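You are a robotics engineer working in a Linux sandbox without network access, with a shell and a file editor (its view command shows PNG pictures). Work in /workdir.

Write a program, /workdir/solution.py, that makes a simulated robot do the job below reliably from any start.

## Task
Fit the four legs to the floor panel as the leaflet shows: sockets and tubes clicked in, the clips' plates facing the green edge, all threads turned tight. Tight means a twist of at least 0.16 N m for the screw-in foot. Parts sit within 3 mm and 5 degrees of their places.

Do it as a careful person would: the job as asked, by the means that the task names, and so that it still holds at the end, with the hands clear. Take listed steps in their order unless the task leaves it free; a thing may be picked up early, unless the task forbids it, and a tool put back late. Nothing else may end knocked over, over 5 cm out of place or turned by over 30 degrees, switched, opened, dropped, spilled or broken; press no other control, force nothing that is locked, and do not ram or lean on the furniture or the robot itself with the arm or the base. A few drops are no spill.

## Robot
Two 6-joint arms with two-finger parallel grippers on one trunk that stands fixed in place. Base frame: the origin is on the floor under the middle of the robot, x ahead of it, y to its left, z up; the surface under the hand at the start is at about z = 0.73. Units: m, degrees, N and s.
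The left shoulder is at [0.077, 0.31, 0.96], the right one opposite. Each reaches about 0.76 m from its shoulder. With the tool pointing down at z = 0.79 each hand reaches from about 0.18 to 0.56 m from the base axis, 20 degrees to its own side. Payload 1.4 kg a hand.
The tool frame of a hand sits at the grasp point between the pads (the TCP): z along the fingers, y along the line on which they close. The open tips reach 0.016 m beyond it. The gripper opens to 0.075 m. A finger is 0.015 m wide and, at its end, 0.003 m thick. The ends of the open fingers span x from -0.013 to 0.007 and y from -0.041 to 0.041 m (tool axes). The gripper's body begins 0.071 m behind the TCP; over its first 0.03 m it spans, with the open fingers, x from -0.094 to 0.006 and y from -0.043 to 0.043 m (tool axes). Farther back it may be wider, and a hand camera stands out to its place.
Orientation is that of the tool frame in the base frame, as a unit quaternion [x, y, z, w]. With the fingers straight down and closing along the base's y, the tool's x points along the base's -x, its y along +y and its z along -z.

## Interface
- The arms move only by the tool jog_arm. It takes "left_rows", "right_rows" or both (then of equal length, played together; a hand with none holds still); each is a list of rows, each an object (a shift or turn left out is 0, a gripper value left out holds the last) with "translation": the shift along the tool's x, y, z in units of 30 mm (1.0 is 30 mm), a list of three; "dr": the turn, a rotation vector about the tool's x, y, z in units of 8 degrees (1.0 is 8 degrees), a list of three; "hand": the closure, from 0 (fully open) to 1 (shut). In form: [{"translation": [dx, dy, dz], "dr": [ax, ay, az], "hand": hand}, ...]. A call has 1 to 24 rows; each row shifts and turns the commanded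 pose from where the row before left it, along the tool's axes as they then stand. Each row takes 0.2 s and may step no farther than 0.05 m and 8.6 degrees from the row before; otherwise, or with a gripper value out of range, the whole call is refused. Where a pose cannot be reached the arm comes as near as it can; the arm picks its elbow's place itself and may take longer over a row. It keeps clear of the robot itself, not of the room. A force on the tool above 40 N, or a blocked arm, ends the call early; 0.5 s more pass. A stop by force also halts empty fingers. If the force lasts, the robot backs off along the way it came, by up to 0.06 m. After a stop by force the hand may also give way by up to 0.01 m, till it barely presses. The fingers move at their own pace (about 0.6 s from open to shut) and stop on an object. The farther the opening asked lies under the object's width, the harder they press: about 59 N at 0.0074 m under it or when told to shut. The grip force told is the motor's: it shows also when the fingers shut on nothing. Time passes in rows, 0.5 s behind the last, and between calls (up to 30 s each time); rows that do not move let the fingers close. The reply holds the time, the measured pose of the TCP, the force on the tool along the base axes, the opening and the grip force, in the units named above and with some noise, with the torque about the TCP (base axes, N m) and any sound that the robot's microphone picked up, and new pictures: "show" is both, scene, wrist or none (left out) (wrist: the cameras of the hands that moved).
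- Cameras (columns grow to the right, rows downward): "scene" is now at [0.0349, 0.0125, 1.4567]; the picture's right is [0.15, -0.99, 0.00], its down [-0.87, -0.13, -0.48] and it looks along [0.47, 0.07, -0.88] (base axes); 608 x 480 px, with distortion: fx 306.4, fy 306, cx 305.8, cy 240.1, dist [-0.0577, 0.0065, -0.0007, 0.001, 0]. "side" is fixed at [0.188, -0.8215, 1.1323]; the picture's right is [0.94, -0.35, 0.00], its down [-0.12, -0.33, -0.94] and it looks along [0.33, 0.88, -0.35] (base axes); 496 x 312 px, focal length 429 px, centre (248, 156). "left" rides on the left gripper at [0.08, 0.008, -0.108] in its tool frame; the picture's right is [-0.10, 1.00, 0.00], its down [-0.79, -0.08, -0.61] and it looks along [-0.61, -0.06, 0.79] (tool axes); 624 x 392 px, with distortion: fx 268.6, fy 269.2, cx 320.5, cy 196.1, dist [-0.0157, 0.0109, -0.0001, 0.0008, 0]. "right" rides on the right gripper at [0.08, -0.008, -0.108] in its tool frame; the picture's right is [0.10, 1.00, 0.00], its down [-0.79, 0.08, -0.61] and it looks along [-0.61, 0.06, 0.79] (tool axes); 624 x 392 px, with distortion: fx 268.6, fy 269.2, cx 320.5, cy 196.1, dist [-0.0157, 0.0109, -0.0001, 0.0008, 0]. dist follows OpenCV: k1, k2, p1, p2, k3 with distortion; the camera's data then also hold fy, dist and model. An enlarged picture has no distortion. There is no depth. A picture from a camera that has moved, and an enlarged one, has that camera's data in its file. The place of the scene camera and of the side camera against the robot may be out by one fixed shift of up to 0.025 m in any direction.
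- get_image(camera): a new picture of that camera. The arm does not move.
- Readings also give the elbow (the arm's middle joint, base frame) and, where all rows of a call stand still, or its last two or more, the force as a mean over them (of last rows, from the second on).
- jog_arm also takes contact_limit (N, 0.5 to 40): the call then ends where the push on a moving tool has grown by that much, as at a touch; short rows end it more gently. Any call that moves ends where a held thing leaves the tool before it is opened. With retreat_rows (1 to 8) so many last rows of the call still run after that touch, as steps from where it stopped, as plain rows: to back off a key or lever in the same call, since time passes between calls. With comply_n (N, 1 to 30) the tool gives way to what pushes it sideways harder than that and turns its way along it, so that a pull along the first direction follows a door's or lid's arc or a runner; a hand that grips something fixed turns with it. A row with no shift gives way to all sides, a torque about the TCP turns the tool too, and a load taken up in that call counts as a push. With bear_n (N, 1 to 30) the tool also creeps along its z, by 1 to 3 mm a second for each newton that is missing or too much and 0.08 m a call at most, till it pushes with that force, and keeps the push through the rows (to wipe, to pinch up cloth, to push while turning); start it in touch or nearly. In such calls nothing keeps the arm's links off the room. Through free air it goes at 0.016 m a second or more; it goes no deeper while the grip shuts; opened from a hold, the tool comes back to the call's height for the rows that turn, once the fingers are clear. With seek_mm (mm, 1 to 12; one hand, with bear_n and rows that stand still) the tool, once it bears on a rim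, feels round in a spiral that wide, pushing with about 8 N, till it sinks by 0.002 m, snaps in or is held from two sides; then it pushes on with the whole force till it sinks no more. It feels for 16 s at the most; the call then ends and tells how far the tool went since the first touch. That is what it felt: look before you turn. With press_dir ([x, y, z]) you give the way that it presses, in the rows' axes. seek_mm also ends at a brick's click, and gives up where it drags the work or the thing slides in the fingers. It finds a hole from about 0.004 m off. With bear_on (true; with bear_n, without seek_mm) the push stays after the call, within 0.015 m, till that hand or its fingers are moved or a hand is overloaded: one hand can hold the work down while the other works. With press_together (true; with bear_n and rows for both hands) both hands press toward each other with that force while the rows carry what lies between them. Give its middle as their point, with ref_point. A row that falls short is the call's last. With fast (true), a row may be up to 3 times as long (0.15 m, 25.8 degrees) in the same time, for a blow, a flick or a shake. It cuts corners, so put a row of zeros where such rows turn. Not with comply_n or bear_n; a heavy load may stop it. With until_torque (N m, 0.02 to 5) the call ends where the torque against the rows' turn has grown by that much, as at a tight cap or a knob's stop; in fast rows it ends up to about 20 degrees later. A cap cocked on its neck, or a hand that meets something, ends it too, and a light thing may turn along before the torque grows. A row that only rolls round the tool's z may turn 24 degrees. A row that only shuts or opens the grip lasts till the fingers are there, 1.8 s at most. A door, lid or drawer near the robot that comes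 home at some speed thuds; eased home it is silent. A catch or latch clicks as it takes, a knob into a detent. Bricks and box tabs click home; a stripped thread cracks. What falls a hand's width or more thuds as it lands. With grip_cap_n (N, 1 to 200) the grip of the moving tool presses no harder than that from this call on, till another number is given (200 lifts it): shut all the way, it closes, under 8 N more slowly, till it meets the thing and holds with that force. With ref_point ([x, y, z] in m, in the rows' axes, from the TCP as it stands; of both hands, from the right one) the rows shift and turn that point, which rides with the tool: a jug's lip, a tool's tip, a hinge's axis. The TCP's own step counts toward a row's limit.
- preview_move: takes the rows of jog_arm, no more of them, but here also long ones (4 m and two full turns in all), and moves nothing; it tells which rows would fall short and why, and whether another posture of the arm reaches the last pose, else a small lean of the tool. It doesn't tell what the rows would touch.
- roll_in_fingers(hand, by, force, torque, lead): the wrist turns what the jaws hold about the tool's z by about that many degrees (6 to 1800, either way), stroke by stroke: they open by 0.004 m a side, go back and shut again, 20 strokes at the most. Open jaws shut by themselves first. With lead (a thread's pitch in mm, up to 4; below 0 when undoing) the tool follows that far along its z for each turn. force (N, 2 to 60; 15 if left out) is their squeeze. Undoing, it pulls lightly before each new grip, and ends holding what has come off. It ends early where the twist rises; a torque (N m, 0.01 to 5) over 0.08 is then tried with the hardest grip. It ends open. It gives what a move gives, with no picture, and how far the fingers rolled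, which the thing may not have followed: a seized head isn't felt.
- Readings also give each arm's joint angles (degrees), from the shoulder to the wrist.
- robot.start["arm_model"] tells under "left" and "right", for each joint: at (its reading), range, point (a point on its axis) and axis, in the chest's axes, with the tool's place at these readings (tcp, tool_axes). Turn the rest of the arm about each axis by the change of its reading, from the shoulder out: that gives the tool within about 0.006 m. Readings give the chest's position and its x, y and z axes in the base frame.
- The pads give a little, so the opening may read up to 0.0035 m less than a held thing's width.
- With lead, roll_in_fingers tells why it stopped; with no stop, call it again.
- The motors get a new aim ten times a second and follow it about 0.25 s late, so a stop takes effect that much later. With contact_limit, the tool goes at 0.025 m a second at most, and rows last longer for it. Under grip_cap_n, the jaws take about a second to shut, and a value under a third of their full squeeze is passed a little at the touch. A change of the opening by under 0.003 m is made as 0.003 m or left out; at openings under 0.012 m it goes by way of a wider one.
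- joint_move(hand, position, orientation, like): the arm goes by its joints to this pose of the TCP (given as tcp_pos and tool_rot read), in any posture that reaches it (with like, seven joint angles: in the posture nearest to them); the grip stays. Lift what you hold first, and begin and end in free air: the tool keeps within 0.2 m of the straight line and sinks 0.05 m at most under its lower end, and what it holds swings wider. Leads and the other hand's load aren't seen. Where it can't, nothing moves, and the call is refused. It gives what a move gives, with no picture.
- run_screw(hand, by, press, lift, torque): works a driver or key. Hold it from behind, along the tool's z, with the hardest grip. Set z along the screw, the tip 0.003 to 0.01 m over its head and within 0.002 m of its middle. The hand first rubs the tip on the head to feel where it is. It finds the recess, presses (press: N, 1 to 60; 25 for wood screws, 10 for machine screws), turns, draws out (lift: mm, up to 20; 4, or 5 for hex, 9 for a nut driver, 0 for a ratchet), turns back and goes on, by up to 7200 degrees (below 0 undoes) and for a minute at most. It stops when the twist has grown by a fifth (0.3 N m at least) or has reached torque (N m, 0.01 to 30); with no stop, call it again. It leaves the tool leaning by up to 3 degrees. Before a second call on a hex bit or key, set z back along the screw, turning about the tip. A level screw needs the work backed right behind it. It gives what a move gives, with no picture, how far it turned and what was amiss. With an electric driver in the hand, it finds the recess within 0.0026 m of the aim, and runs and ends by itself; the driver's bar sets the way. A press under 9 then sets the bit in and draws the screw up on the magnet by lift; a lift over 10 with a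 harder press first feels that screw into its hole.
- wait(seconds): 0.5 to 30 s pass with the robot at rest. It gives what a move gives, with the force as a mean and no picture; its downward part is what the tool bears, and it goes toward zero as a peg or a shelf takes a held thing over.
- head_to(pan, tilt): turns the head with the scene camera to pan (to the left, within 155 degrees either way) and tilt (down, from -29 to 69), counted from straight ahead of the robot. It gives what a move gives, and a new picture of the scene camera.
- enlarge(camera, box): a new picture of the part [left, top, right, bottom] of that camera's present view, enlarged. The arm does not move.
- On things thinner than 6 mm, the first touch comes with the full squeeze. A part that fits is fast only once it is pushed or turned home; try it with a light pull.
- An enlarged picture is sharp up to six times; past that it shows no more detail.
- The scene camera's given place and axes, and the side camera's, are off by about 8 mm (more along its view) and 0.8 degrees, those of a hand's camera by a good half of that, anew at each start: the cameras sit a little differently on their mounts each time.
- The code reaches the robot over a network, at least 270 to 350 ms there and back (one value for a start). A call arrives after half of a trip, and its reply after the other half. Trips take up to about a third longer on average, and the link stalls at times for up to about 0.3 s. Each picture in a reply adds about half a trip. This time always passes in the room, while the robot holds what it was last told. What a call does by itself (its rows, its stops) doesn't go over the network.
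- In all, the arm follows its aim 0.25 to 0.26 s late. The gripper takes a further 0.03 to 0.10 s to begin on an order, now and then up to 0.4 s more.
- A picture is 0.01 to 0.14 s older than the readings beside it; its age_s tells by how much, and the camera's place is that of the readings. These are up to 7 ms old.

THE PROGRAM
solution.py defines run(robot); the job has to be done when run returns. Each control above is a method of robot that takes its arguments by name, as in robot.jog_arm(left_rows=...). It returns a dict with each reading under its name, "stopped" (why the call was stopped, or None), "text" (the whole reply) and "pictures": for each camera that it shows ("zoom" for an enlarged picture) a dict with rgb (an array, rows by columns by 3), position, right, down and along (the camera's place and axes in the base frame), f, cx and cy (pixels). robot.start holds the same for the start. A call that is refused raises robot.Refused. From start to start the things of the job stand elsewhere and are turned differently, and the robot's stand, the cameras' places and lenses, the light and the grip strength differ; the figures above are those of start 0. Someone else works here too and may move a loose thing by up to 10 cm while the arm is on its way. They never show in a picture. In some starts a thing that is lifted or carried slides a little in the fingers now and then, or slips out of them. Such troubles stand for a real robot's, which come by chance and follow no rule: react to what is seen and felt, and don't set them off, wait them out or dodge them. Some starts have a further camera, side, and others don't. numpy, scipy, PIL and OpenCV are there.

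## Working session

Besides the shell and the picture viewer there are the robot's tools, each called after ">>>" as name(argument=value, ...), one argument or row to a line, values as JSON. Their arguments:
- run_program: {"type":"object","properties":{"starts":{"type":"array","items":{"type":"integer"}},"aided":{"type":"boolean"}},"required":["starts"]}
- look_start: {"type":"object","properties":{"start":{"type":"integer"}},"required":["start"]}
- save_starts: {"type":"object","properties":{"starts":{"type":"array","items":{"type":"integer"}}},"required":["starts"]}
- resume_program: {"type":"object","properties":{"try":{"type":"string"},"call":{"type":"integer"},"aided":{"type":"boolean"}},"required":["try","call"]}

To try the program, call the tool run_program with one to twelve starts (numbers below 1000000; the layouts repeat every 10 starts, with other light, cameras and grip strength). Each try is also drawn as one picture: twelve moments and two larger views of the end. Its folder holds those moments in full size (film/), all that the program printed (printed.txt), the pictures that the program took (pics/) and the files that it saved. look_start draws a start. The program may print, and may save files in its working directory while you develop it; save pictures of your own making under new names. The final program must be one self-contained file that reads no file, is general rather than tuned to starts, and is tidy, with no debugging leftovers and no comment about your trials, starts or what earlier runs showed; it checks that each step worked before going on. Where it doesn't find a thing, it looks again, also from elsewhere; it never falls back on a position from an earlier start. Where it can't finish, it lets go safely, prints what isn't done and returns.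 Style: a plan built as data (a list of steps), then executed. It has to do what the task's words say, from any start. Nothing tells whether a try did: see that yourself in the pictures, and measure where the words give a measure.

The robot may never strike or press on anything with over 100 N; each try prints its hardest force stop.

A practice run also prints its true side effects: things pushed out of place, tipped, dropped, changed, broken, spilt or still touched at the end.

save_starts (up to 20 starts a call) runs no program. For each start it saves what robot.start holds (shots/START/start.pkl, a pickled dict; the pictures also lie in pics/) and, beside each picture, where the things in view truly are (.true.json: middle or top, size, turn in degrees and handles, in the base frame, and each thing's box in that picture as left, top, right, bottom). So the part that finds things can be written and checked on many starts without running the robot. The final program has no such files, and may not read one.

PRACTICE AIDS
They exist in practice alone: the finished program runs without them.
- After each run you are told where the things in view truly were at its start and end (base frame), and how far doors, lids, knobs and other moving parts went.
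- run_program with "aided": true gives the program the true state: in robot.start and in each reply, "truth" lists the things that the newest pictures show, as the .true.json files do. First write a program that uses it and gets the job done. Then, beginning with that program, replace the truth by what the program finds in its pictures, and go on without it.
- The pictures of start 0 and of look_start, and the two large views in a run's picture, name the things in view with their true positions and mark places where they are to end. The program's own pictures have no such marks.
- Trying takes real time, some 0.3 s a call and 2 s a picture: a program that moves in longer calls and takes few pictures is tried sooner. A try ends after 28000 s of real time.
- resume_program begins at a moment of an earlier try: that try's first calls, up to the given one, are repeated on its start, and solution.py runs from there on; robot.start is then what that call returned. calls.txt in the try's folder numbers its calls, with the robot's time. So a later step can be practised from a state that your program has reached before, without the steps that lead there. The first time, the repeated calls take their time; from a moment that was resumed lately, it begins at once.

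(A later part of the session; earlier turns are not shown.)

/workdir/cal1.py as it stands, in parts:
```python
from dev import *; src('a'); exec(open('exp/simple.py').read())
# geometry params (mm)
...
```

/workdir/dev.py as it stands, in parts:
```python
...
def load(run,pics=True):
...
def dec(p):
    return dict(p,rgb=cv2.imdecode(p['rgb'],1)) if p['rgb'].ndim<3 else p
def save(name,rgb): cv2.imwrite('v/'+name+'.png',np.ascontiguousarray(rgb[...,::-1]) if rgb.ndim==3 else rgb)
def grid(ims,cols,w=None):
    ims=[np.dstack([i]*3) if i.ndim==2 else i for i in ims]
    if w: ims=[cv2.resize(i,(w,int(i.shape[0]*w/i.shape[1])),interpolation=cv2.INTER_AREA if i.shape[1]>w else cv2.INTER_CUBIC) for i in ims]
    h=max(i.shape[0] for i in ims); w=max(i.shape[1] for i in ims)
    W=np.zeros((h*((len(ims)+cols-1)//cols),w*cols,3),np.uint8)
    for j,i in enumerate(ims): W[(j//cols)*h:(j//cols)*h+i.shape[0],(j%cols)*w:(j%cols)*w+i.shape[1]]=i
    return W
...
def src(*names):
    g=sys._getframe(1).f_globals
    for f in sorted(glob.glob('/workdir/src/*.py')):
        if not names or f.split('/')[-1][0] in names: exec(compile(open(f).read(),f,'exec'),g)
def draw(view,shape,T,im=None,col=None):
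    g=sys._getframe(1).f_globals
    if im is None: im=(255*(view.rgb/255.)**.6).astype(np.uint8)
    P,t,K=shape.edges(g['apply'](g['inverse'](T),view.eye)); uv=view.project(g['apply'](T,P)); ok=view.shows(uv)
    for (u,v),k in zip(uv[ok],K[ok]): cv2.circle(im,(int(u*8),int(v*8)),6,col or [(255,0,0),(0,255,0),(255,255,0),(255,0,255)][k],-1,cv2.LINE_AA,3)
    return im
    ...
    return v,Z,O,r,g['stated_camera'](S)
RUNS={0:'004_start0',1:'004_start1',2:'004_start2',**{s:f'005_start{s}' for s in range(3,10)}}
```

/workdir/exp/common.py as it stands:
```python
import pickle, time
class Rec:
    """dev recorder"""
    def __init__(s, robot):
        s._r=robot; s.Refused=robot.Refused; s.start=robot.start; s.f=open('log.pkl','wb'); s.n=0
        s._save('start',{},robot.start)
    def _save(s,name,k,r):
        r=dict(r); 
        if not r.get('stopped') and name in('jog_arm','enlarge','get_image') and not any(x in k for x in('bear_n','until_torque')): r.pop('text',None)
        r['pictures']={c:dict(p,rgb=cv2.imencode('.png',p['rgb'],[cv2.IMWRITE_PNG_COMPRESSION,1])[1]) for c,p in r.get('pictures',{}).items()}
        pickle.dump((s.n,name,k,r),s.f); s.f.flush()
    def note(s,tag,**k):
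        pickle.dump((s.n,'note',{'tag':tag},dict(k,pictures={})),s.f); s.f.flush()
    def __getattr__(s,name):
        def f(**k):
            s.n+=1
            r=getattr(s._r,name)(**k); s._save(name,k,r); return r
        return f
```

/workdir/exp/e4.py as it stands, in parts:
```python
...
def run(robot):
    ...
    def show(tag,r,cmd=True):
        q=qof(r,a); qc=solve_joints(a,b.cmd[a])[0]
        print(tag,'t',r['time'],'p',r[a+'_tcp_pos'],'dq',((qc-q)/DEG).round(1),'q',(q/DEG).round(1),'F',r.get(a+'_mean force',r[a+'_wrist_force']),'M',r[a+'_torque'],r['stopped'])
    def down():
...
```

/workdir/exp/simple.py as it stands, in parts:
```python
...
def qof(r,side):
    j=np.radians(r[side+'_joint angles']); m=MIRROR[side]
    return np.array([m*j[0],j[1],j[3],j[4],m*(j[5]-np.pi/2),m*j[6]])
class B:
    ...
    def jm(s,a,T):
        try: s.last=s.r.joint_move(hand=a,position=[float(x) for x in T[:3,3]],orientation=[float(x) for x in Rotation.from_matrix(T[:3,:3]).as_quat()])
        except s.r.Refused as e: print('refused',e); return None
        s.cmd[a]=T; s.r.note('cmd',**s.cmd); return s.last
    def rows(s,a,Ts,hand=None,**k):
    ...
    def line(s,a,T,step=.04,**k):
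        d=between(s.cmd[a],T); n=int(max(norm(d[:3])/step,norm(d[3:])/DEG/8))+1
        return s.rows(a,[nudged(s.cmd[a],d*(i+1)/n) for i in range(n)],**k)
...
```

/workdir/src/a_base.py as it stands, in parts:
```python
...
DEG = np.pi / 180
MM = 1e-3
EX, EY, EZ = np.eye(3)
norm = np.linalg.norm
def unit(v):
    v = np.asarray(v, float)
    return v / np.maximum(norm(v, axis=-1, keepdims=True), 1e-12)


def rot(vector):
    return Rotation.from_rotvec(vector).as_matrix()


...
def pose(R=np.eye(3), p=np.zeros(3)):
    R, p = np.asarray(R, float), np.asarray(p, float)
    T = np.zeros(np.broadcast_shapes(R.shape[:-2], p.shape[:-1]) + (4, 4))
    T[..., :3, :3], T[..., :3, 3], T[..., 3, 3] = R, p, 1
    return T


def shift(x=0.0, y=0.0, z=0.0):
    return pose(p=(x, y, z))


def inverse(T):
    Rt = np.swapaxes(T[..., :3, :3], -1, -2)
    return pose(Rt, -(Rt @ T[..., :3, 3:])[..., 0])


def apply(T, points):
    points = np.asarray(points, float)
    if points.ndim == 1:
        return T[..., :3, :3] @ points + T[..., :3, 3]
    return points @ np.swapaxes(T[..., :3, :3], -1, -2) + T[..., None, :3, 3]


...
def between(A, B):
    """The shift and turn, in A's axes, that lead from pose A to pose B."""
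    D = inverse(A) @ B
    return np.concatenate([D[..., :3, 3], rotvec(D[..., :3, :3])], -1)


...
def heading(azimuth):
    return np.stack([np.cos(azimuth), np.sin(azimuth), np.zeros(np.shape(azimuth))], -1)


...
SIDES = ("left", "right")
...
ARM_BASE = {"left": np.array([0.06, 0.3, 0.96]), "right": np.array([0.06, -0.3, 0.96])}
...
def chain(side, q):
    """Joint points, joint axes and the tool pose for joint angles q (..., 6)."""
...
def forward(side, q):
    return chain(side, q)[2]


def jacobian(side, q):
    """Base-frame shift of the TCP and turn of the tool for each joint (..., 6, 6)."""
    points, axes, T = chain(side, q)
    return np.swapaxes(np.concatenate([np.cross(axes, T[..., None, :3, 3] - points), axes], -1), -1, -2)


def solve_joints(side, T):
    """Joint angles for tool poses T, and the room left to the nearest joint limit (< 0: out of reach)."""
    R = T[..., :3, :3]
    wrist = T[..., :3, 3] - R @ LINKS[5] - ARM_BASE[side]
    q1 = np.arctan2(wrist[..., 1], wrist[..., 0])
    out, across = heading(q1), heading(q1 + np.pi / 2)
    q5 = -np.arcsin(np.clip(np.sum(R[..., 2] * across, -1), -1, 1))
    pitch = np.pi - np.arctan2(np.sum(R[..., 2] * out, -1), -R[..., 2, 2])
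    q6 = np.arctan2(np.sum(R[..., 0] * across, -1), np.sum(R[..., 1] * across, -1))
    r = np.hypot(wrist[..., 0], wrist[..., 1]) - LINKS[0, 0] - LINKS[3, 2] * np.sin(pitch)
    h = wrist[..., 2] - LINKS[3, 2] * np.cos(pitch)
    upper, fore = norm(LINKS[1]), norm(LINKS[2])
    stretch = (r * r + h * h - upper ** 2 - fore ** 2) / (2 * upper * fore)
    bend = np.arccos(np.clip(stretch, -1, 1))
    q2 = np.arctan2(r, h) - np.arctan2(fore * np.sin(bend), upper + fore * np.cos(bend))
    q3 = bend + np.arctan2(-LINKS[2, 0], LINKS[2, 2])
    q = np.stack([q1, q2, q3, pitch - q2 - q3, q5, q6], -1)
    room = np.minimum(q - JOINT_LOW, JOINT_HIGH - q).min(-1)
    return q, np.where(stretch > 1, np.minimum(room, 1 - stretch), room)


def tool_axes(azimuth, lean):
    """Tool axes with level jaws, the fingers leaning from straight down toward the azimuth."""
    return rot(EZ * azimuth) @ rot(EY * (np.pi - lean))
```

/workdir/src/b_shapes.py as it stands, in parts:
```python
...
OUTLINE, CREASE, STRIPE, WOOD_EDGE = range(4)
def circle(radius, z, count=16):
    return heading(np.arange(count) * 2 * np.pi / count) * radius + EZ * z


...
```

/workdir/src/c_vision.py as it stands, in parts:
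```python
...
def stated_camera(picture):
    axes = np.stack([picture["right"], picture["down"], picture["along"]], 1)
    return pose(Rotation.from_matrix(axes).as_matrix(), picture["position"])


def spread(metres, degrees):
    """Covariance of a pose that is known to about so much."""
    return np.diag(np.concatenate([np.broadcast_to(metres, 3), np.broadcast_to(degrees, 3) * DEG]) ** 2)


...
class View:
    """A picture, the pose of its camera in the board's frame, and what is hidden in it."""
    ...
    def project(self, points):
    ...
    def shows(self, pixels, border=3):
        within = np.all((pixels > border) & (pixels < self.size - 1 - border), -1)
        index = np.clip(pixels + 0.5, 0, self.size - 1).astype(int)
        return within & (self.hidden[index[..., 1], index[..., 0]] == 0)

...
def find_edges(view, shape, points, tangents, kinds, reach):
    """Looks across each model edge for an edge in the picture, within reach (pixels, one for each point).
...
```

```bash
cd /workdir && cat > t.py <<'E'
from dev import *; src('a')
exec(open('exp/simple.py').read())
for run in('008_start24','004_start0','004_start1','004_start2','007_start6'):
    L=load(run,False); D=[]
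    for (n,nm,k,r),(n2,nm2,k2,c) in zip(L,L[1:]):
        if nm=='jog_arm' and nm2=='note' and not r['stopped'] and 'bear_n' not in k:
            for a in SIDES:
                if a+'_rows' in k and a+'_mean force' in r and not any('out of reach' in x for x in r):
                    if run[:3]=='008' and n<23: continue
                    q=solve_joints(a,pose(Rotation.from_quat(r[a+'_tool_rot']).as_matrix(),r[a+'_tcp_pos']))[0]; qc=solve_joints(a,c[a])[0]
                    if abs(qc-q).max()<4*DEG: D.append((jacobian(a,q),qc-q,np.r_[r[a+'_mean force'],r[a+'_torque']]))
    J=np.array([d[0] for d in D]); dq=np.array([d[1] for d in D]); W=np.array([d[2] for d in D]); print(run,len(D))
    for name,G in(('ls',np.linalg.pinv(np.swapaxes(J[:,:3],1,2))),('first3',np.pad(np.linalg.inv(np.swapaxes(J[:,:3,:3],1,2)),((0,0),(0,0),(0,3)))),('full',np.linalg.inv(np.swapaxes(J,1,2))[:,:3])):
        A=(-G*dq[:,None]).reshape(-1,6); K=np.linalg.lstsq(A,W[:,:3].ravel(),rcond=None)[0]; print('  ',name,K.round(1),(A@K-W[:,:3].ravel()).std().round(2),W[:,:3].std().round(2))
    for name,G in(('lsM',np.linalg.pinv(np.swapaxes(J[:,3:],1,2))),('last3',np.pad(np.linalg.inv(np.swapaxes(J[:,3:,3:],1,2)),((0,0),(0,0),(3,0)))),('full',np.linalg.inv(np.swapaxes(J,1,2))[:,3:])):
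        A=(-G*dq[:,None]).reshape(-1,6); K=np.linalg.lstsq(A,W[:,3:].ravel(),rcond=None)[0]; print('  ',name,K.round(1),(A@K-W[:,3:].ravel()).std().round(3),W[:,3:].std().round(3))
E
python t.py
```

```text
008_start24 10
   ls [ 118.    42.3  149.    -4.2   58.8 -428.7] 0.41 3.24
   first3 [ 67.6  42.1 131.5   0.    0.    0. ] 0.48 3.24
   full [ 86.9  41.9 134.2  -4.1 -14.4 -36.1] 0.59 3.24
   lsM [  4.5  -4.6 -56.8   2.4   0.3   9.5] 0.02 0.044
   last3 [ 0.   0.   0.  -0.5 -2.8  7.2] 0.043 0.044
   full [-0.8 -8.8 18.2  0.  -2.3  6.9] 0.019 0.044
004_start0 36
   ls [ 37.5  24.5 108.5   9.9  11.9 176.4] 2.5 3.41
   first3 [12.9 -3.  41.9  0.   0.   0. ] 2.81 3.41
   full [17.2 53.3 -6.4 27.8  5.8  4.4] 2.09 3.41
   lsM [2.4 5.8 4.3 8.7 5.4 7.7] 0.04 0.07
   last3 [0.  0.  0.  3.2 5.1 4.2] 0.042 0.07
   full [-1.7  2.7 -2.1  2.6  4.7  3.7] 0.042 0.07
004_start1 14
   ls [  4.8  31.2 194.8  22.5 -22.4  16.1] 1.5 3.53
   first3 [  5.2 -18.2  88.8   0.    0.    0. ] 1.8 3.53
   full [ 6.5 35.4 23.7 -8.  20.3  3.3] 1.29 3.53
   lsM [-6.4  6.7  3.   6.8  5.3  5.8] 0.031 0.06
   last3 [0.  0.  0.  2.7 5.2 1.4] 0.041 0.06
   full [ 1.2  1.6 -0.6  1.6  4.4  0.9] 0.04 0.06
004_start2 37
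   ls [ 17.8  21.5 142.7  -3.1 -17.5 -29.2] 1.35 2.92
   first3 [ 11.5 -14.7  67.1   0.    0.    0. ] 1.76 2.92
   full [-5.7 35.4 22.7  1.3 26.7  8.9] 1.19 2.92
   lsM [ 4.   1.8  3.2 12.5  5.5 10. ] 0.027 0.06
   last3 [ 0.  -0.  -0.   3.3  4.9  4. ] 0.029 0.06
   full [-4.1  1.4 -2.   3.6  4.   3.8] 0.031 0.06
007_start6 14
   ls [  33.7   18.9  199.6   10.8   15.  -178.1] 1.24 3.49
   first3 [29.   5.4 93.2  0.   0.   0. ] 1.5 3.49
   full [ 39.1  42.9  27.8  -2.5 -21.4  -1.4] 0.71 3.49
   lsM [ 2.9 -1.4 -1.3 14.   4.6  8.4] 0.023 0.046
   last3 [0.  0.  0.  4.9 4.8 5.2] 0.023 0.046
   full [ 0.8 -1.   0.7  2.6  4.2  4.6] 0.025 0.046
```

```bash
cd /workdir
cat > exp/e4.py <<'E'
def run(robot):
    b=B(robot); a='right'
    b.jm('left',pose(tool_axes(80*DEG,10*DEG),ARM_BASE['left']+heading(80*DEG)*.28+[0,0,.04]))
    for lean,X in((0,[.38,.0,.757]),(20,[.44,.04,.757]),(40,[.49,.06,.757])):
        X=np.array(X); d=X-ARM_BASE[a]; R=tool_axes(np.arctan2(d[1],d[0]),lean*DEG); T=pose(R,X+[0,0,.06]); print('LEAN',lean)
        b.jm(a,shift(0,0,.05)@T); b.jm(a,T); b.rows(a,[T]*4,hand=1)
        r=b.line(a,shift(0,0,-.09)@T,step=.005,contact_limit=6)
        C=forward(a,qof(r,a)); b.jm(a,shift(0,0,.01)@C); r=b.rows(a,[shift(0,0,-.006)@C]*3); q0=qof(r,a); C=forward(a,q0); J0=jacobian(a,q0)
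        K=np.array([70,70,70,8,8,8.]); qc=solve_joints(a,b.cmd[a])[0]
        for F in (4,8,12,16,20,25,30,35,20,8,0):
            f=np.array([0,0,-F]); qn=q0+J0.T@np.r_[f,np.cross(C[:3,2]*.016,f)]/K
            try: r=b.rows(a,list(forward(a,qc+np.r_[np.linspace(.2,1,5),1,1,1][:,None]*(qn-qc))))
            except b.r.Refused as e: print(e); break
            qc=qn; q=qof(r,a); W=np.r_[r.get(a+'_mean force',r[a+'_wrist_force']),r[a+'_torque']]; tau=-jacobian(a,q).T@W
            print(F,'dp',((r[a+'_tcp_pos']-C[:3,3])*1e3).round(0),'q-q0',((q-q0)/DEG).round(1)[1:4],'dq',((qc-q)/DEG).round(1)[1:4],'tau',tau.round(2)[1:4],'K',(tau/(qc-q)).round(1)[1:4],'W',W.round(2),[v for k,v in r.items() if 'reach' in k])
            if r['stopped'] or norm(r[a+'_tcp_pos']-C[:3,3])>.04: break
        b.jm(a,shift(0,0,.08)@C)
E
cat src/a_base.py exp/common.py exp/simple.py exp/e4.py > solution.py
```

```text
(no output)
```

>>> run_program(
  starts=[4],
)

```text
start 4: the program ran to its end; ended at 80 s after 40 calls; force stops 0; side effects: none; picture: runs/009_start4/film.png
truly, at the start (base frame, m): plinth clip middle [0.579, 0.376, 0.748], turned -3.0 degrees; plinth clip middle [0.609, 0.092, 0.748], turned -115.0 degrees; leg socket middle [0.28, 0.289, 0.758], turned 148.0 degrees; leg tube middle [0.439, -0.163, 0.786], turned -69.0 degrees; screw-in foot middle [0.564, -0.216, 0.758], turned 175.0 degrees; leg socket middle [0.504, 0.279, 0.757], turned -49.0 degrees; leg tube middle [0.439, -0.229, 0.755], turned -177.0 degrees; screw-in foot middle [0.301, -0.326, 0.758], turned -169.0 degrees; leg socket middle [0.386, 0.253, 0.758], turned -159.0 degrees; leg tube middle [0.541, -0.152, 0.755], turned 160.0 degrees; screw-in foot middle [0.244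, -0.101, 0.758], turned -155.0 degrees; leg socket middle [0.386, 0.496, 0.757], turned -66.0 degrees; leg tube middle [0.604, -0.025, 0.755], turned -155.0 degrees; screw-in foot middle [0.489, -0.447, 0.749], turned 24.0 degrees; unit floor panel middle [0.426, 0.06, 0.748], turned -90.0 degrees; leg kit board middle [0.425, 0.06, 0.747], turned -90.0 degrees
truly, at the end (base frame, m): plinth clip middle [0.579, 0.376, 0.748], turned -3.0 degrees; plinth clip middle [0.609, 0.092, 0.748], turned -115.0 degrees; leg socket middle [0.28, 0.289, 0.758], turned 148.0 degrees; leg tube middle [0.439, -0.163, 0.786], turned -69.0 degrees; screw-in foot middle [0.564, -0.216, 0.758], turned 175.0 degrees; leg socket middle [0.504, 0.279, 0.757], turned -49.0 degrees; leg tube middle [0.44, -0.229, 0.755], turned -178.0 degrees; screw-in foot middle [0.301, -0.326, 0.758], turned -169.0 degrees; leg socket middle [0.386, 0.253, 0.758], turned -159.0 degrees; leg tube middle [0.541, -0.152, 0.755], turned 159.0 degrees; screw-in foot middle [0.244, -0.101, 0.758], turned -155.0 degrees; leg socket middle [0.386, 0.496, 0.757], turned -66.0 degrees; leg tube middle [0.604, -0.025, 0.755], turned -155.0 degrees; screw-in foot middle [0.489, -0.447, 0.749], turned 24.0 degrees; unit floor panel middle [0.426, 0.06, 0.748], turned -90.0 degrees; leg kit board middle [0.425, 0.06, 0.747], turned -90.0 degrees
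] K [73.4 70.3 16.4] W [-1.67 -1.68 26.1   0.    0.03 -0.03] []
30 dp [ -3.   0. -10.] q-q0 [ 0.9  0.5 -1. ] dq [ 9.6  4.5 -6.8] tau [12.93  6.14 -1.07] K [77.5 78.9  9. ] W [ 0.11  0.68 30.33 -0.05  0.    0.  ] []
STOP stopped in row 6 (right hand): the arm was blocked (hand on something outside); the commanded pose is now the measured one
35 dp [ 0.  2. -1.] q-q0 [-0.2  0.5 -0.9] dq [12.4  5.3 -8.2] tau [ 1.67  0.21 -0.77] K [7.7 2.3 5.4] W [-1.1  -2.4   5.   -0.02 -0.01  0.02] []
LEAN 20
STOP stopped in row 14 (right hand): the force on the tool changed by as much as was asked; the commanded pose now lies on the row's line, as far along as the tool got
4 dp [-1. -0. -1.] q-q0 [0.1 0.1 0.1] dq [1.5 0.8 1.4] tau [ 1.54  0.6  -0.15] K [57.2 41.2 -6. ] W [-0.62 -0.84  3.62  0.    0.09 -0.02] []
8 dp [-2. -0. -3.] q-q0 [0.2 0.1 0.1] dq [3.1 1.8 2.9] tau [3.65 1.96 0.22] K [67.7 63.   4.4] W [-0.4  -0.16  7.57 -0.02  0.01 -0.01] []
12 dp [-3. -1. -4.] q-q0 [0.3 0.1 0.3] dq [4.6 2.7 4.2] tau [5.89 3.39 0.56] K [72.9 71.3  7.6] W [ 0.3   0.33 11.91 -0.08  0.02  0.01] []
16 dp [-4. -2. -5.] q-q0 [0.4 0.3 0.3] dq [6.2 3.5 5.7] tau [7.76 4.1  0.42] K [72.  67.8  4.2] W [-1.11 -0.34 16.2  -0.03  0.   -0.01] []
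20 dp [-5. -3. -7.] q-q0 [0.6 0.4 0.3] dq [7.6 4.3 7.2] tau [9.92 5.74 1.04] K [74.5 76.5  8.2] W [-0.09  1.38 19.85 -0.03 -0.04 -0.06] []
25 dp [ -7.  -4. -10.] q-q0 [0.8 0.5 0.5] dq [9.5 5.4 8.9] tau [12.72  7.77  1.68] K [76.9 82.8 10.8] W [ 1.93  2.37 24.89 -0.05 -0.02  0.05] []
STOP stopped in row 7 (right hand): the arm was blocked (hand on something outside); the commanded pose is now the measured one
30 dp [-2.  0. -2.] q-q0 [ 0.   0.2 -0.1] dq [12.3  6.9 11.4] tau [14.83  9.02  1.98] K [68.9 75.4  9.9] W [ 1.86  1.98 28.96 -0.03 -0.01 -0.02] []
LEAN 40
STOP stopped in row 15 (right hand): the force on the tool changed by as much as was asked; the commanded pose now lies on the row's line, as far along as the tool got
4 dp [-1. -0. -2.] q-q0 [0.2 0.  0.1] dq [1.6 1.2 3.9] tau [2.26 1.6  0.65] K [79.4 79.3  9.6] W [0.56 0.69 3.89 0.02 0.05 0.02] []
8 dp [-1. -2. -4.] q-q0 [0.3 0.1 0.2] dq [3.4 2.2 7.8] tau [4.89 3.6  1.56] K [83.2 93.  11.5] W [ 1.43  1.9   8.07  0.02 -0.06 -0.03] []
STOP stopped in row 8 (right hand): the arm was blocked (hand on something outside); the commanded pose is now the measured one
12 dp [-0.  0. -0.] q-q0 [ 0.   0.2 -0.2] dq [ 5.5  3.3 12.2] tau [7.69 5.69 2.43] K [80.1 99.6 11.4] W [ 2.8   2.75 12.81  0.01  0.05 -0.03] []
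```

```bash
cd /workdir && cut -c1-220 runs/009_start4/printed.txt | head -24
```

```text
LEAN 0
STOP stopped in row 14 (right hand): the force on the tool changed by as much as was asked; the commanded pose now lies on the row's line, as far along as the tool got
4 dp [ 1.  2. -1.] q-q0 [ 0.   0.  -0.4] dq [ 1.4  0.7 -0.6] tau [ 1.3   0.26 -0.5 ] K [53.5 22.4 44.9] W [-1.14 -0.99  3.72  0.01  0.02 -0.01] []
solution.py:221: RuntimeWarning: divide by zero encountered in divide
  print(F,'dp',((r[a+'_tcp_pos']-C[:3,3])*1e3).round(0),'q-q0',((q-q0)/DEG).round(1)[1:4],'dq',((qc-q)/DEG).round(1)[1:4],'tau',tau.round(2)[1:4],'K',(tau/(qc-q)).round(1)[1:4],'W',W.round(2),[v for k,v in r.items() if '
8 dp [ 1.  1. -1.] q-q0 [ 0.1  0.  -0.5] dq [ 2.7  1.3 -1.6] tau [ 4.02  2.17 -0.03] K [85.7 94.1  1.2] W [ 0.57  0.91  8.89 -0.01 -0.05 -0.04] []
12 dp [ 1.  2. -2.] q-q0 [ 0.1  0.2 -0.8] dq [ 4.1  1.8 -2.3] tau [6.95 4.55 0.77] K [ 97.5 146.2 -19. ] W [ 3.83  3.74 14.   -0.02  0.03 -0.03] []
16 dp [-0.  2. -3.] q-q0 [ 0.2  0.3 -0.9] dq [ 5.4  2.3 -3.3] tau [ 7.08  3.2  -0.74] K [75.4 78.2 13. ] W [-0.48 -0.49 16.85  0.01 -0.01 -0.01] []
20 dp [-0.  2. -4.] q-q0 [ 0.2  0.6 -1.2] dq [ 6.8  2.7 -4. ] tau [ 8.37  3.45 -1.28] K [70.8 73.1 18.3] W [-1.43 -1.42 20.67 -0.03  0.06  0.01] []
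25 dp [-0.  2. -5.] q-q0 [ 0.4  0.5 -1.2] dq [ 8.3  3.6 -5.3] tau [10.66  4.46 -1.52] K [73.4 70.3 16.4] W [-1.67 -1.68 26.1   0.    0.03 -0.03] []
30 dp [ -3.   0. -10.] q-q0 [ 0.9  0.5 -1. ] dq [ 9.6  4.5 -6.8] tau [12.93  6.14 -1.07] K [77.5 78.9  9. ] W [ 0.11  0.68 30.33 -0.05  0.    0.  ] []
STOP stopped in row 6 (right hand): the arm was blocked (hand on something outside); the commanded pose is now the measured one
35 dp [ 0.  2. -1.] q-q0 [-0.2  0.5 -0.9] dq [12.4  5.3 -8.2] tau [ 1.67  0.21 -0.77] K [7.7 2.3 5.4] W [-1.1  -2.4   5.   -0.02 -0.01  0.02] []
LEAN 20
STOP stopped in row 14 (right hand): the force on the tool changed by as much as was asked; the commanded pose now lies on the row's line, as far along as the tool got
4 dp [-1. -0. -1.] q-q0 [0.1 0.1 0.1] dq [1.5 0.8 1.4] tau [ 1.54  0.6  -0.15] K [57.2 41.2 -6. ] W [-0.62 -0.84  3.62  0.    0.09 -0.02] []
8 dp [-2. -0. -3.] q-q0 [0.2 0.1 0.1] dq [3.1 1.8 2.9] tau [3.65 1.96 0.22] K [67.7 63.   4.4] W [-0.4  -0.16  7.57 -0.02  0.01 -0.01] []
12 dp [-3. -1. -4.] q-q0 [0.3 0.1 0.3] dq [4.6 2.7 4.2] tau [5.89 3.39 0.56] K [72.9 71.3  7.6] W [ 0.3   0.33 11.91 -0.08  0.02  0.01] []
16 dp [-4. -2. -5.] q-q0 [0.4 0.3 0.3] dq [6.2 3.5 5.7] tau [7.76 4.1  0.42] K [72.  67.8  4.2] W [-1.11 -0.34 16.2  -0.03  0.   -0.01] []
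20 dp [-5. -3. -7.] q-q0 [0.6 0.4 0.3] dq [7.6 4.3 7.2] tau [9.92 5.74 1.04] K [74.5 76.5  8.2] W [-0.09  1.38 19.85 -0.03 -0.04 -0.06] []
25 dp [ -7.  -4. -10.] q-q0 [0.8 0.5 0.5] dq [9.5 5.4 8.9] tau [12.72  7.77  1.68] K [76.9 82.8 10.8] W [ 1.93  2.37 24.89 -0.05 -0.02  0.05] []
STOP stopped in row 7 (right hand): the arm was blocked (hand on something outside); the commanded pose is now the measured one
30 dp [-2.  0. -2.] q-q0 [ 0.   0.2 -0.1] dq [12.3  6.9 11.4] tau [14.83  9.02  1.98] K [68.9 75.4  9.9] W [ 1.86  1.98 28.96 -0.03 -0.01 -0.02] []
LEAN 40
```

```bash
cd /workdir
cat > t.py <<'E'
from dev import *; src('a')
exec(open('exp/simple.py').read())
M=np.array([0,1.47,.98,.47,.4,1.0])
def grav(side,q):
    P,A,T=chain(side,q); C=np.stack([P[:,1],(P[:,1]+P[:,2])/2,(P[:,2]+P[:,3])/2,P[:,4],P[:,4]+.04*A[:,5],P[:,4]+.09*A[:,5]],1)
    return np.stack([(np.cross(C[:,j:]-P[:,j,None],-9.8*EZ)*M[j:,None]*A[:,j,None]).sum((1,2)) for j in range(6)],1)
for run in('004_start0','004_start1','004_start2'):
    L=load(run,False)
    for a in SIDES:
        D=[];last=None
        for (n,nm,k,r),(n2,nm2,k2,c) in zip(L,L[1:]):
            if nm=='jog_arm' and nm2=='note':
                if any('out of reach' in x for x in r) or r['stopped']: 
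                    if a+'_rows' in k: break
                q=qof(r,a); qc=solve_joints(a,c[a])[0]
                if last is not None and a+'_rows' in k: D.append(np.r_[q,qc-q,qc-last])
                last=qc
        D=np.array(D)
        if len(D)<6: continue
        G=grav(a,D[:,:6]); print(run,a,len(D))
        for j in range(6):
            ok=abs(D[:,12+j])>3*DEG
            if ok.sum()<5: continue
            s=np.sign(D[ok,12+j]); y=D[ok,6+j]/DEG; A=np.c_[s,np.ones(len(s))]; x=np.linalg.lstsq(A,y,rcond=None)[0]
            g=G[ok,j]-G[ok,j].mean(); A2=np.c_[A,s*g,g]; x2=np.linalg.lstsq(A2,y,rcond=None)[0]
            print('  j',j+1,ok.sum(),'lag,bias',x.round(2),'res %.2f'%(A@x-y).std(),' with gravity',x2.round(2),'res %.2f'%(A2@x2-y).std(),'G',G[ok,j].min().round(1),G[ok,j].max().round(1))
E
python t.py
```

```text
004_start0 left 29
  j 1 14 lag,bias [ 0.28 -0.05] res 0.29  with gravity [ 0.28 -0.05  0.    0.  ] res 0.29 G 0.0 0.0
  j 2 14 lag,bias [ 1.18 -0.22] res 0.42  with gravity [ 1.2  -0.37  0.13 -0.02] res 0.26 G 3.1 12.5
  j 3 15 lag,bias [1.04 0.01] res 0.39  with gravity [ 1.13 -0.08  0.73 -0.78] res 0.32 G 5.5 6.9
  j 4 15 lag,bias [ 1.32 -0.08] res 0.55  with gravity [ 1.34  0.03  0.73 -0.07] res 0.48 G -0.2 1.2
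  j 5 14 lag,bias [ 1.05 -0.08] res 0.45  with gravity [ 1.02  0.1   1.86 -0.5 ] res 0.21 G -0.2 0.5
  j 6 13 lag,bias [ 1.76 -0.27] res 0.68  with gravity [ 1.76 -0.27  0.   -0.  ] res 0.68 G -0.0 0.0
004_start0 right 48
  j 1 21 lag,bias [0.24 0.12] res 0.42  with gravity [0.24 0.12 0.   0.  ] res 0.42 G 0.0 0.0
  j 2 22 lag,bias [ 1.06 -0.32] res 0.56  with gravity [ 0.99 -0.46  0.07  0.03] res 0.53 G 1.8 12.0
  j 3 25 lag,bias [0.81 0.25] res 0.79  with gravity [0.71 0.23 0.16 0.76] res 0.74 G 5.5 6.9
  j 4 23 lag,bias [ 1.57 -0.18] res 0.94  with gravity [ 1.35 -0.44 -1.03 -0.85] res 0.90 G -0.3 1.1
  j 5 19 lag,bias [ 1.2  -0.07] res 0.43  with gravity [ 1.06 -0.05  0.04 -1.47] res 0.34 G -0.3 0.5
  j 6 23 lag,bias [1.81 0.04] res 0.58  with gravity [1.81 0.04 0.   0.  ] res 0.58 G -0.0 0.0
004_start1 left 27
  j 1 12 lag,bias [0.08 0.  ] res 0.26  with gravity [0.08 0.   0.   0.  ] res 0.26 G 0.0 0.0
  j 2 11 lag,bias [0.98 0.26] res 0.27  with gravity [ 1.08 -0.    0.1  -0.01] res 0.14 G 3.5 13.7
  j 3 13 lag,bias [ 1.01 -0.44] res 0.27  with gravity [ 1.05 -0.44  0.07 -0.2 ] res 0.26 G 5.1 6.5
  j 4 13 lag,bias [ 1.67 -0.06] res 0.81  with gravity [ 1.51  0.09  0.65 -0.73] res 0.71 G -0.6 1.0
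  j 5 11 lag,bias [1.27 0.14] res 0.29  with gravity [ 1.3   0.1  -0.52  0.44] res 0.27 G -0.3 0.2
  j 6 12 lag,bias [2.05 0.16] res 0.70  with gravity [ 2.05  0.16 -0.   -0.  ] res 0.70 G -0.0 0.0
004_start2 left 29
  j 1 13 lag,bias [0.06 0.01] res 0.20  with gravity [0.06 0.01 0.   0.  ] res 0.20 G 0.0 0.0
  j 2 11 lag,bias [1.08 0.48] res 0.67  with gravity [ 0.79 -0.42  0.26  0.06] res 0.48 G 1.6 13.2
  j 3 14 lag,bias [ 1.39 -0.56] res 1.17  with gravity [ 1.27 -0.46 -0.92  1.11] res 1.08 G 5.3 6.5
  j 4 14 lag,bias [1.59 0.06] res 0.98  with gravity [ 1.44  0.08  0.34 -0.83] res 0.91 G -0.3 0.9
  j 5 10 lag,bias [1.43 0.13] res 0.33  with gravity [ 1.34  0.12  0.01 -0.37] res 0.32 G -0.5 0.4
  j 6 12 lag,bias [1.84 0.01] res 0.82  with gravity [1.84 0.01 0.   0.  ] res 0.82 G -0.0 0.0
004_start2 right 48
  j 1 22 lag,bias [0.22 0.09] res 0.24  with gravity [0.22 0.09 0.   0.  ] res 0.24 G 0.0 0.0
  j 2 21 lag,bias [ 1.04 -0.03] res 0.36  with gravity [ 1.08 -0.22  0.11 -0.03] res 0.20 G 1.8 12.2
  j 3 24 lag,bias [ 1.01 -0.1 ] res 0.48  with gravity [ 0.91 -0.1  -0.01  0.85] res 0.41 G 5.5 6.8
  j 4 25 lag,bias [ 1.48 -0.05] res 0.67  with gravity [ 1.46 -0.13 -0.47 -0.17] res 0.65 G -0.3 1.0
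  j 5 22 lag,bias [1.31 0.04] res 0.45  with gravity [ 1.16 -0.04 -0.56 -1.04] res 0.38 G -0.5 0.3
  j 6 24 lag,bias [2.   0.28] res 0.85  with gravity [ 2.    0.28  0.   -0.  ] res 0.85 G -0.0 0.0
```

```bash
cd /workdir && cat >> src/b_shapes.py <<'E'

class Fingers:
    """The outline of the two fingers in the tool's frame, as the hand's camera sees it."""
    dark = True
    middle = np.zeros(3)
    SLANT = np.array([[-36, 0, -20], [-24, 0, -6], [-14, 0, 6], [-7, 0, 15]]) * MM
    TIP = np.array([[-6, 0.7, 16], [-6, 2.3, 16]]) * MM
    BACK = np.array([[5.5, 3.2, 13], [6, 5, 3], [6, 8, -10], [6, 16, -30]]) * MM

    def __init__(self, width):
        points, tangents = [], []
        for line in (self.SLANT, self.TIP, self.BACK):
            for a, b in zip(line, line[1:]):
                count = max(3, int(norm(b - a) / (2 * MM)))
                points.append(a + EY * width / 2 + (np.arange(count)[:, None] + 0.5) / count * (b - a))
                tangents.append(np.tile(unit(a - b), (count, 1)))
        points, tangents = np.concatenate(points), np.concatenate(tangents)
        self.points = np.concatenate([points, points * [1, -1, 1]])
        self.tangents = np.concatenate([tangents, tangents * [-1, 1, -1]])

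    def edges(self, eye):
        return self.points, self.tangents, np.full(len(self.points), OUTLINE)
E
cat > t.py <<'E'
from dev import *; src('a','b','c')
L=load('007_start6',False)
r=[r for n,nm,k,r in L if nm=='jog_arm' and 'right' in r['pictures']]; z=[r for n,nm,k,r in L if nm=='enlarge' and k['camera']=='right']
ims=[]
for i in range(3):
    T=pose(Rotation.from_quat(r[i]['right_tool_rot']).as_matrix(),r[i]['right_tcp_pos']); p=dec(z[i]['pictures']['zoom']); v=View(p,inverse(T)@stated_camera(p))
    F=Fingers(r[i]['right_width']); 
    if i==0: f=fit(F,[v],np.eye(4),spread(.004,.5),(25,12,6,3),in_pixels=True); print(between(np.eye(4),f.pose),f.support)
    im=draw(v,F,f.pose); 
    for sg in(1,-1):
        u,w=v.project(apply(f.pose,[0,sg*r[i]['right_width']/2,.016])).astype(int); c=im[w-30:w+70,u-50:u+50]
        if i!=1: ims.append(cv2.resize(c,None,fx=4,fy=4,interpolation=cv2.INTER_CUBIC))
    if i!=1: ims.append(im)
save('a',grid(ims,3))
E
python t.py
```

```text
[-0.004  -0.0003 -0.0036 -0.0006  0.0029  0.0008] [np.float64(0.6153846153846154)]
```

View /workdir/v/a.png

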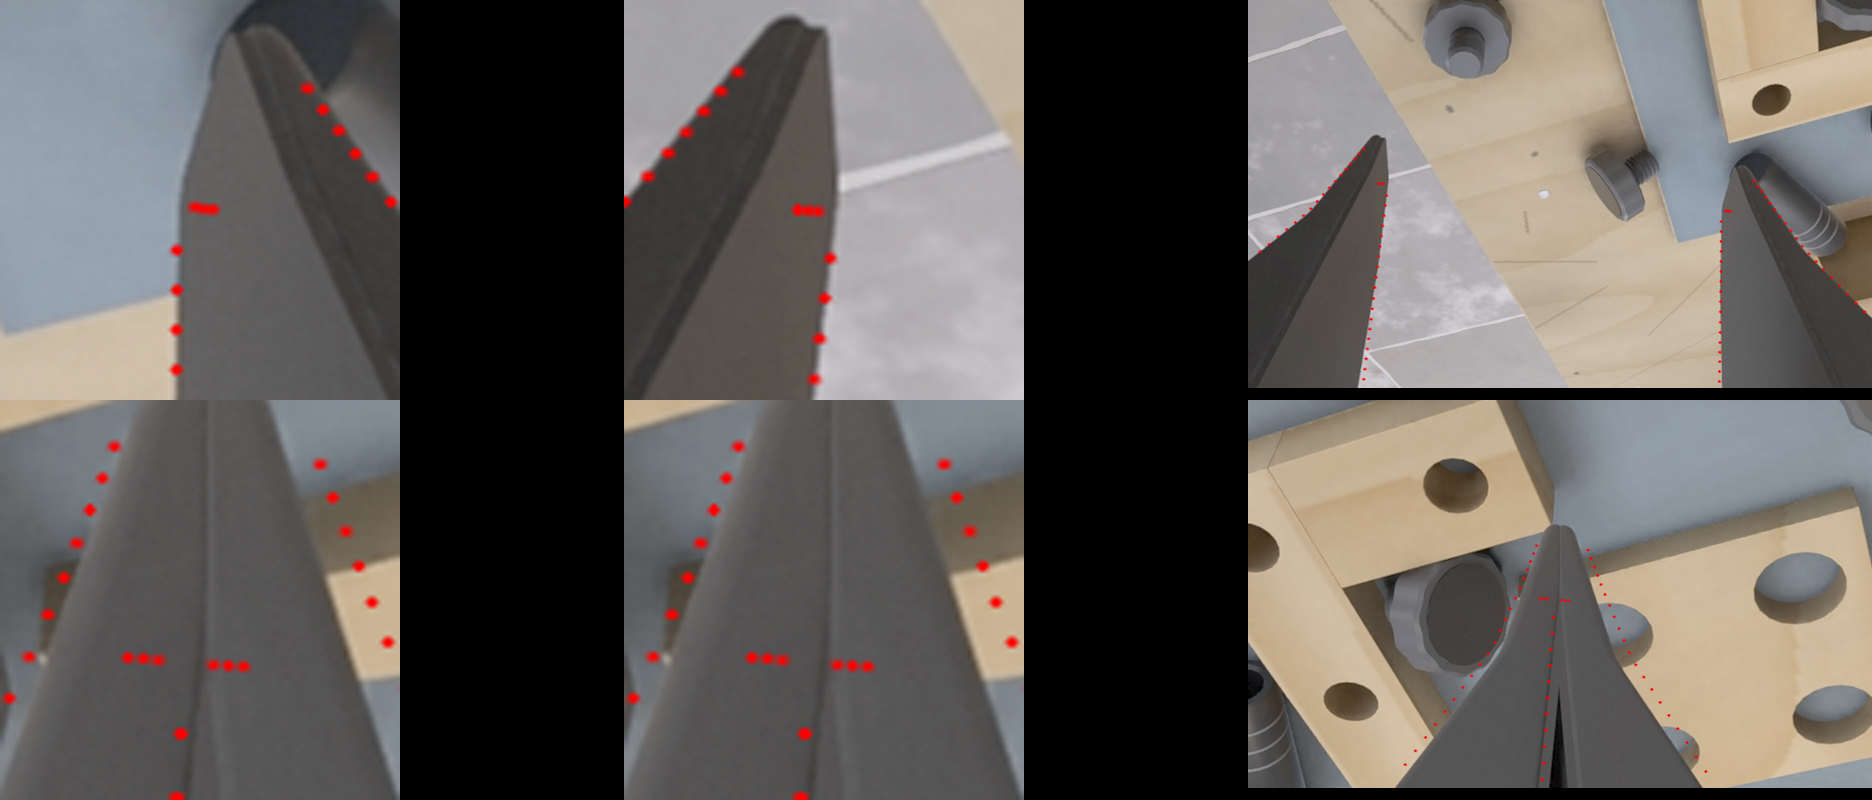

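```bash
cd /workdir && export OMP_NUM_THREADS=1 OPENBLAS_NUM_THREADS=1 && cat > t.py <<'E'
from dev import *; src('a','b','c')
L=load('007_start6',False)
r=[r for n,nm,k,r in L if nm=='jog_arm' and 'right' in r['pictures']]; z=[r for n,nm,k,r in L if nm=='enlarge' and k['camera']=='right']
V=[]
for i in range(len(r)):
    T=pose(Rotation.from_quat(r[i]['right_tool_rot']).as_matrix(),r[i]['right_tcp_pos'])
    if i<3: p=dec(z[i]['pictures']['zoom']); V.append((View(p,inverse(T)@stated_camera(p)),r[i]['right_width']))
    if i<3: p=dec(r[i]['pictures']['right']); V.append((View(p,inverse(T)@stated_camera(p)),r[i]['right_width']))
# params: slant x at z=-20,-6,6,15.5 ; cap; back (x,y) at z
zs=[-22,-8,4,15.5]; zb=[14,4,-7,-30]
def lines(P):
    A=[[P[0],0,zs[0]],[P[1],0,zs[1]],[P[2],0,zs[2]],[P[3],0,zs[3]],[2,0,P[4]]]
    Tp=[[5,.5,16],[5,1.9,16]]
    Bk=[[P[5+2*i],P[6+2*i],zb[i]] for i in range(4)]
    return [np.array(x,float)*MM for x in(A,Tp,Bk)]
def pts(P,w):
    ps,ts,ids=[],[],[]
    for li,line in enumerate(lines(P)):
        if li==0 and w<.01: continue
        for a,b in zip(line,line[1:]):
            n=6 if li!=1 else 3
            ps.append(a+EY*w/2+(np.arange(n)[:,None]+.5)/n*(b-a)); ts.append(np.tile(unit(b-a),(n,1)))
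    p,t=np.concatenate(ps),np.concatenate(ts)
    return np.r_[p,p*[1,-1,1]],np.r_[t,t*[-1,1,-1]]*-1
P0=np.array([-37,-25,-15,-7,16,5.5,2.8,6,4.5,6,7,6,16.]); x=np.r_[P0,np.zeros(6)]; x[13:16]=[-3,0,-3]
class S: dark=True
# check direction
v,w=V[0]; p,t=pts(P0,w); uv=v.project(p); al=unit(v.project(p+1e-4*t)-uv); print('normal of first slant pt (should point to -u for +y finger)',uv[0],al[0][::-1]*[-1,1])
sg=1 if (al[0][::-1]*[-1,1])[0]<0 else -1
for reach in(2.5,2,1.5,1,.7,.5,.5):
    T=pose(rot(x[16:]*DEG),x[13:16]*MM); tg=[]
    for v,w in V:
        p,t=pts(x[:13],w); p=apply(T,p); px=.13/v.focal[0]/MM
        uv,n,f,c=find_edges(v,S,p,sg*t@T[:3,:3].T,np.zeros(len(p),int),np.full(len(p),max(2,reach/px))); ok=(c>.15)&v.shows(uv)
        tg.append((ok,uv+n*f[:,None],n))
    def res(x):
        T=pose(rot(x[16:]*DEG),x[13:16]*MM)
        return np.concatenate([((v.project(apply(T,pts(x[:13],w)[0]))-g)*n).sum(1)[ok] for (v,w),(ok,g,n) in zip(V,tg)]+[(x[:13]-P0)*.1,x[16:]/.4*.5,x[13:16]*.05])
    s=least_squares(res,x,loss='cauchy',f_scale=max(.5,reach)); x=s.x; print(x.round(1),np.median(abs(s.fun)).round(2),len(s.fun))
T=pose(rot(x[16:]*DEG),x[13:16]*MM); ims=[]
for v,w in V[0:6:4]:
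    im=(255*(v.rgb/255)**.6).astype(np.uint8)
    for u in v.project(apply(T,pts(x[:13],w)[0])): cv2.circle(im,tuple((u*8).astype(int)),6,(255,0,0),-1,cv2.LINE_AA,3)
    ims.append(im)
save('a',grid(ims,2,800))
E
python t.py
```

```text
normal of first slant pt (should point to -u for +y finger) [474.0726 403.5799] [-0.9999 -0.0148]
[-32.3 -25.1 -18.8  -7.1  18.5   5.3   2.2   7.1   3.3   6.6   5.4   8.5  12.8  -2.9  -0.9  -3.7  -0.3   1.4  -0.2] 0.83 427
[-23.8 -19.8 -16.8  -9.5  21.5   4.7   2.3   8.1   3.8  10.7   6.   18.7  14.5  -4.6  -0.8  -4.8  -0.3  15.5  -0.2] 0.79 437
[-22.7 -20.3 -17.4 -11.2  21.7   3.7   2.5   7.4   4.4  11.5   6.2  19.9  15.9  -4.5  -0.8  -5.9  -0.3  18.2  -0.2] 0.75 424
[-21.2 -20.3 -17.2 -11.   21.6   3.5   2.6   7.5   4.4  12.3   6.3  21.   16.5  -4.7  -0.8  -6.   -0.2  20.   -0.2] 0.68 410
[-23.4 -22.3 -18.7 -13.3  22.1   3.    2.7   7.2   4.3  11.2   6.3  18.8  16.5  -3.8  -0.9  -6.9  -0.2  18.1  -0.3] 0.6 408
[-24.2 -23.2 -19.8 -13.7  22.5   2.9   2.7   7.    4.3  10.5   6.3  17.7  16.4  -3.4  -0.9  -7.4  -0.2  16.8  -0.3] 0.46 380
[-24.9 -23.7 -20.  -13.8  22.7   2.9   2.7   6.9   4.3  10.2   6.3  17.2  16.4  -3.2  -0.9  -7.6  -0.2  16.2  -0.3] 0.45 377
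```

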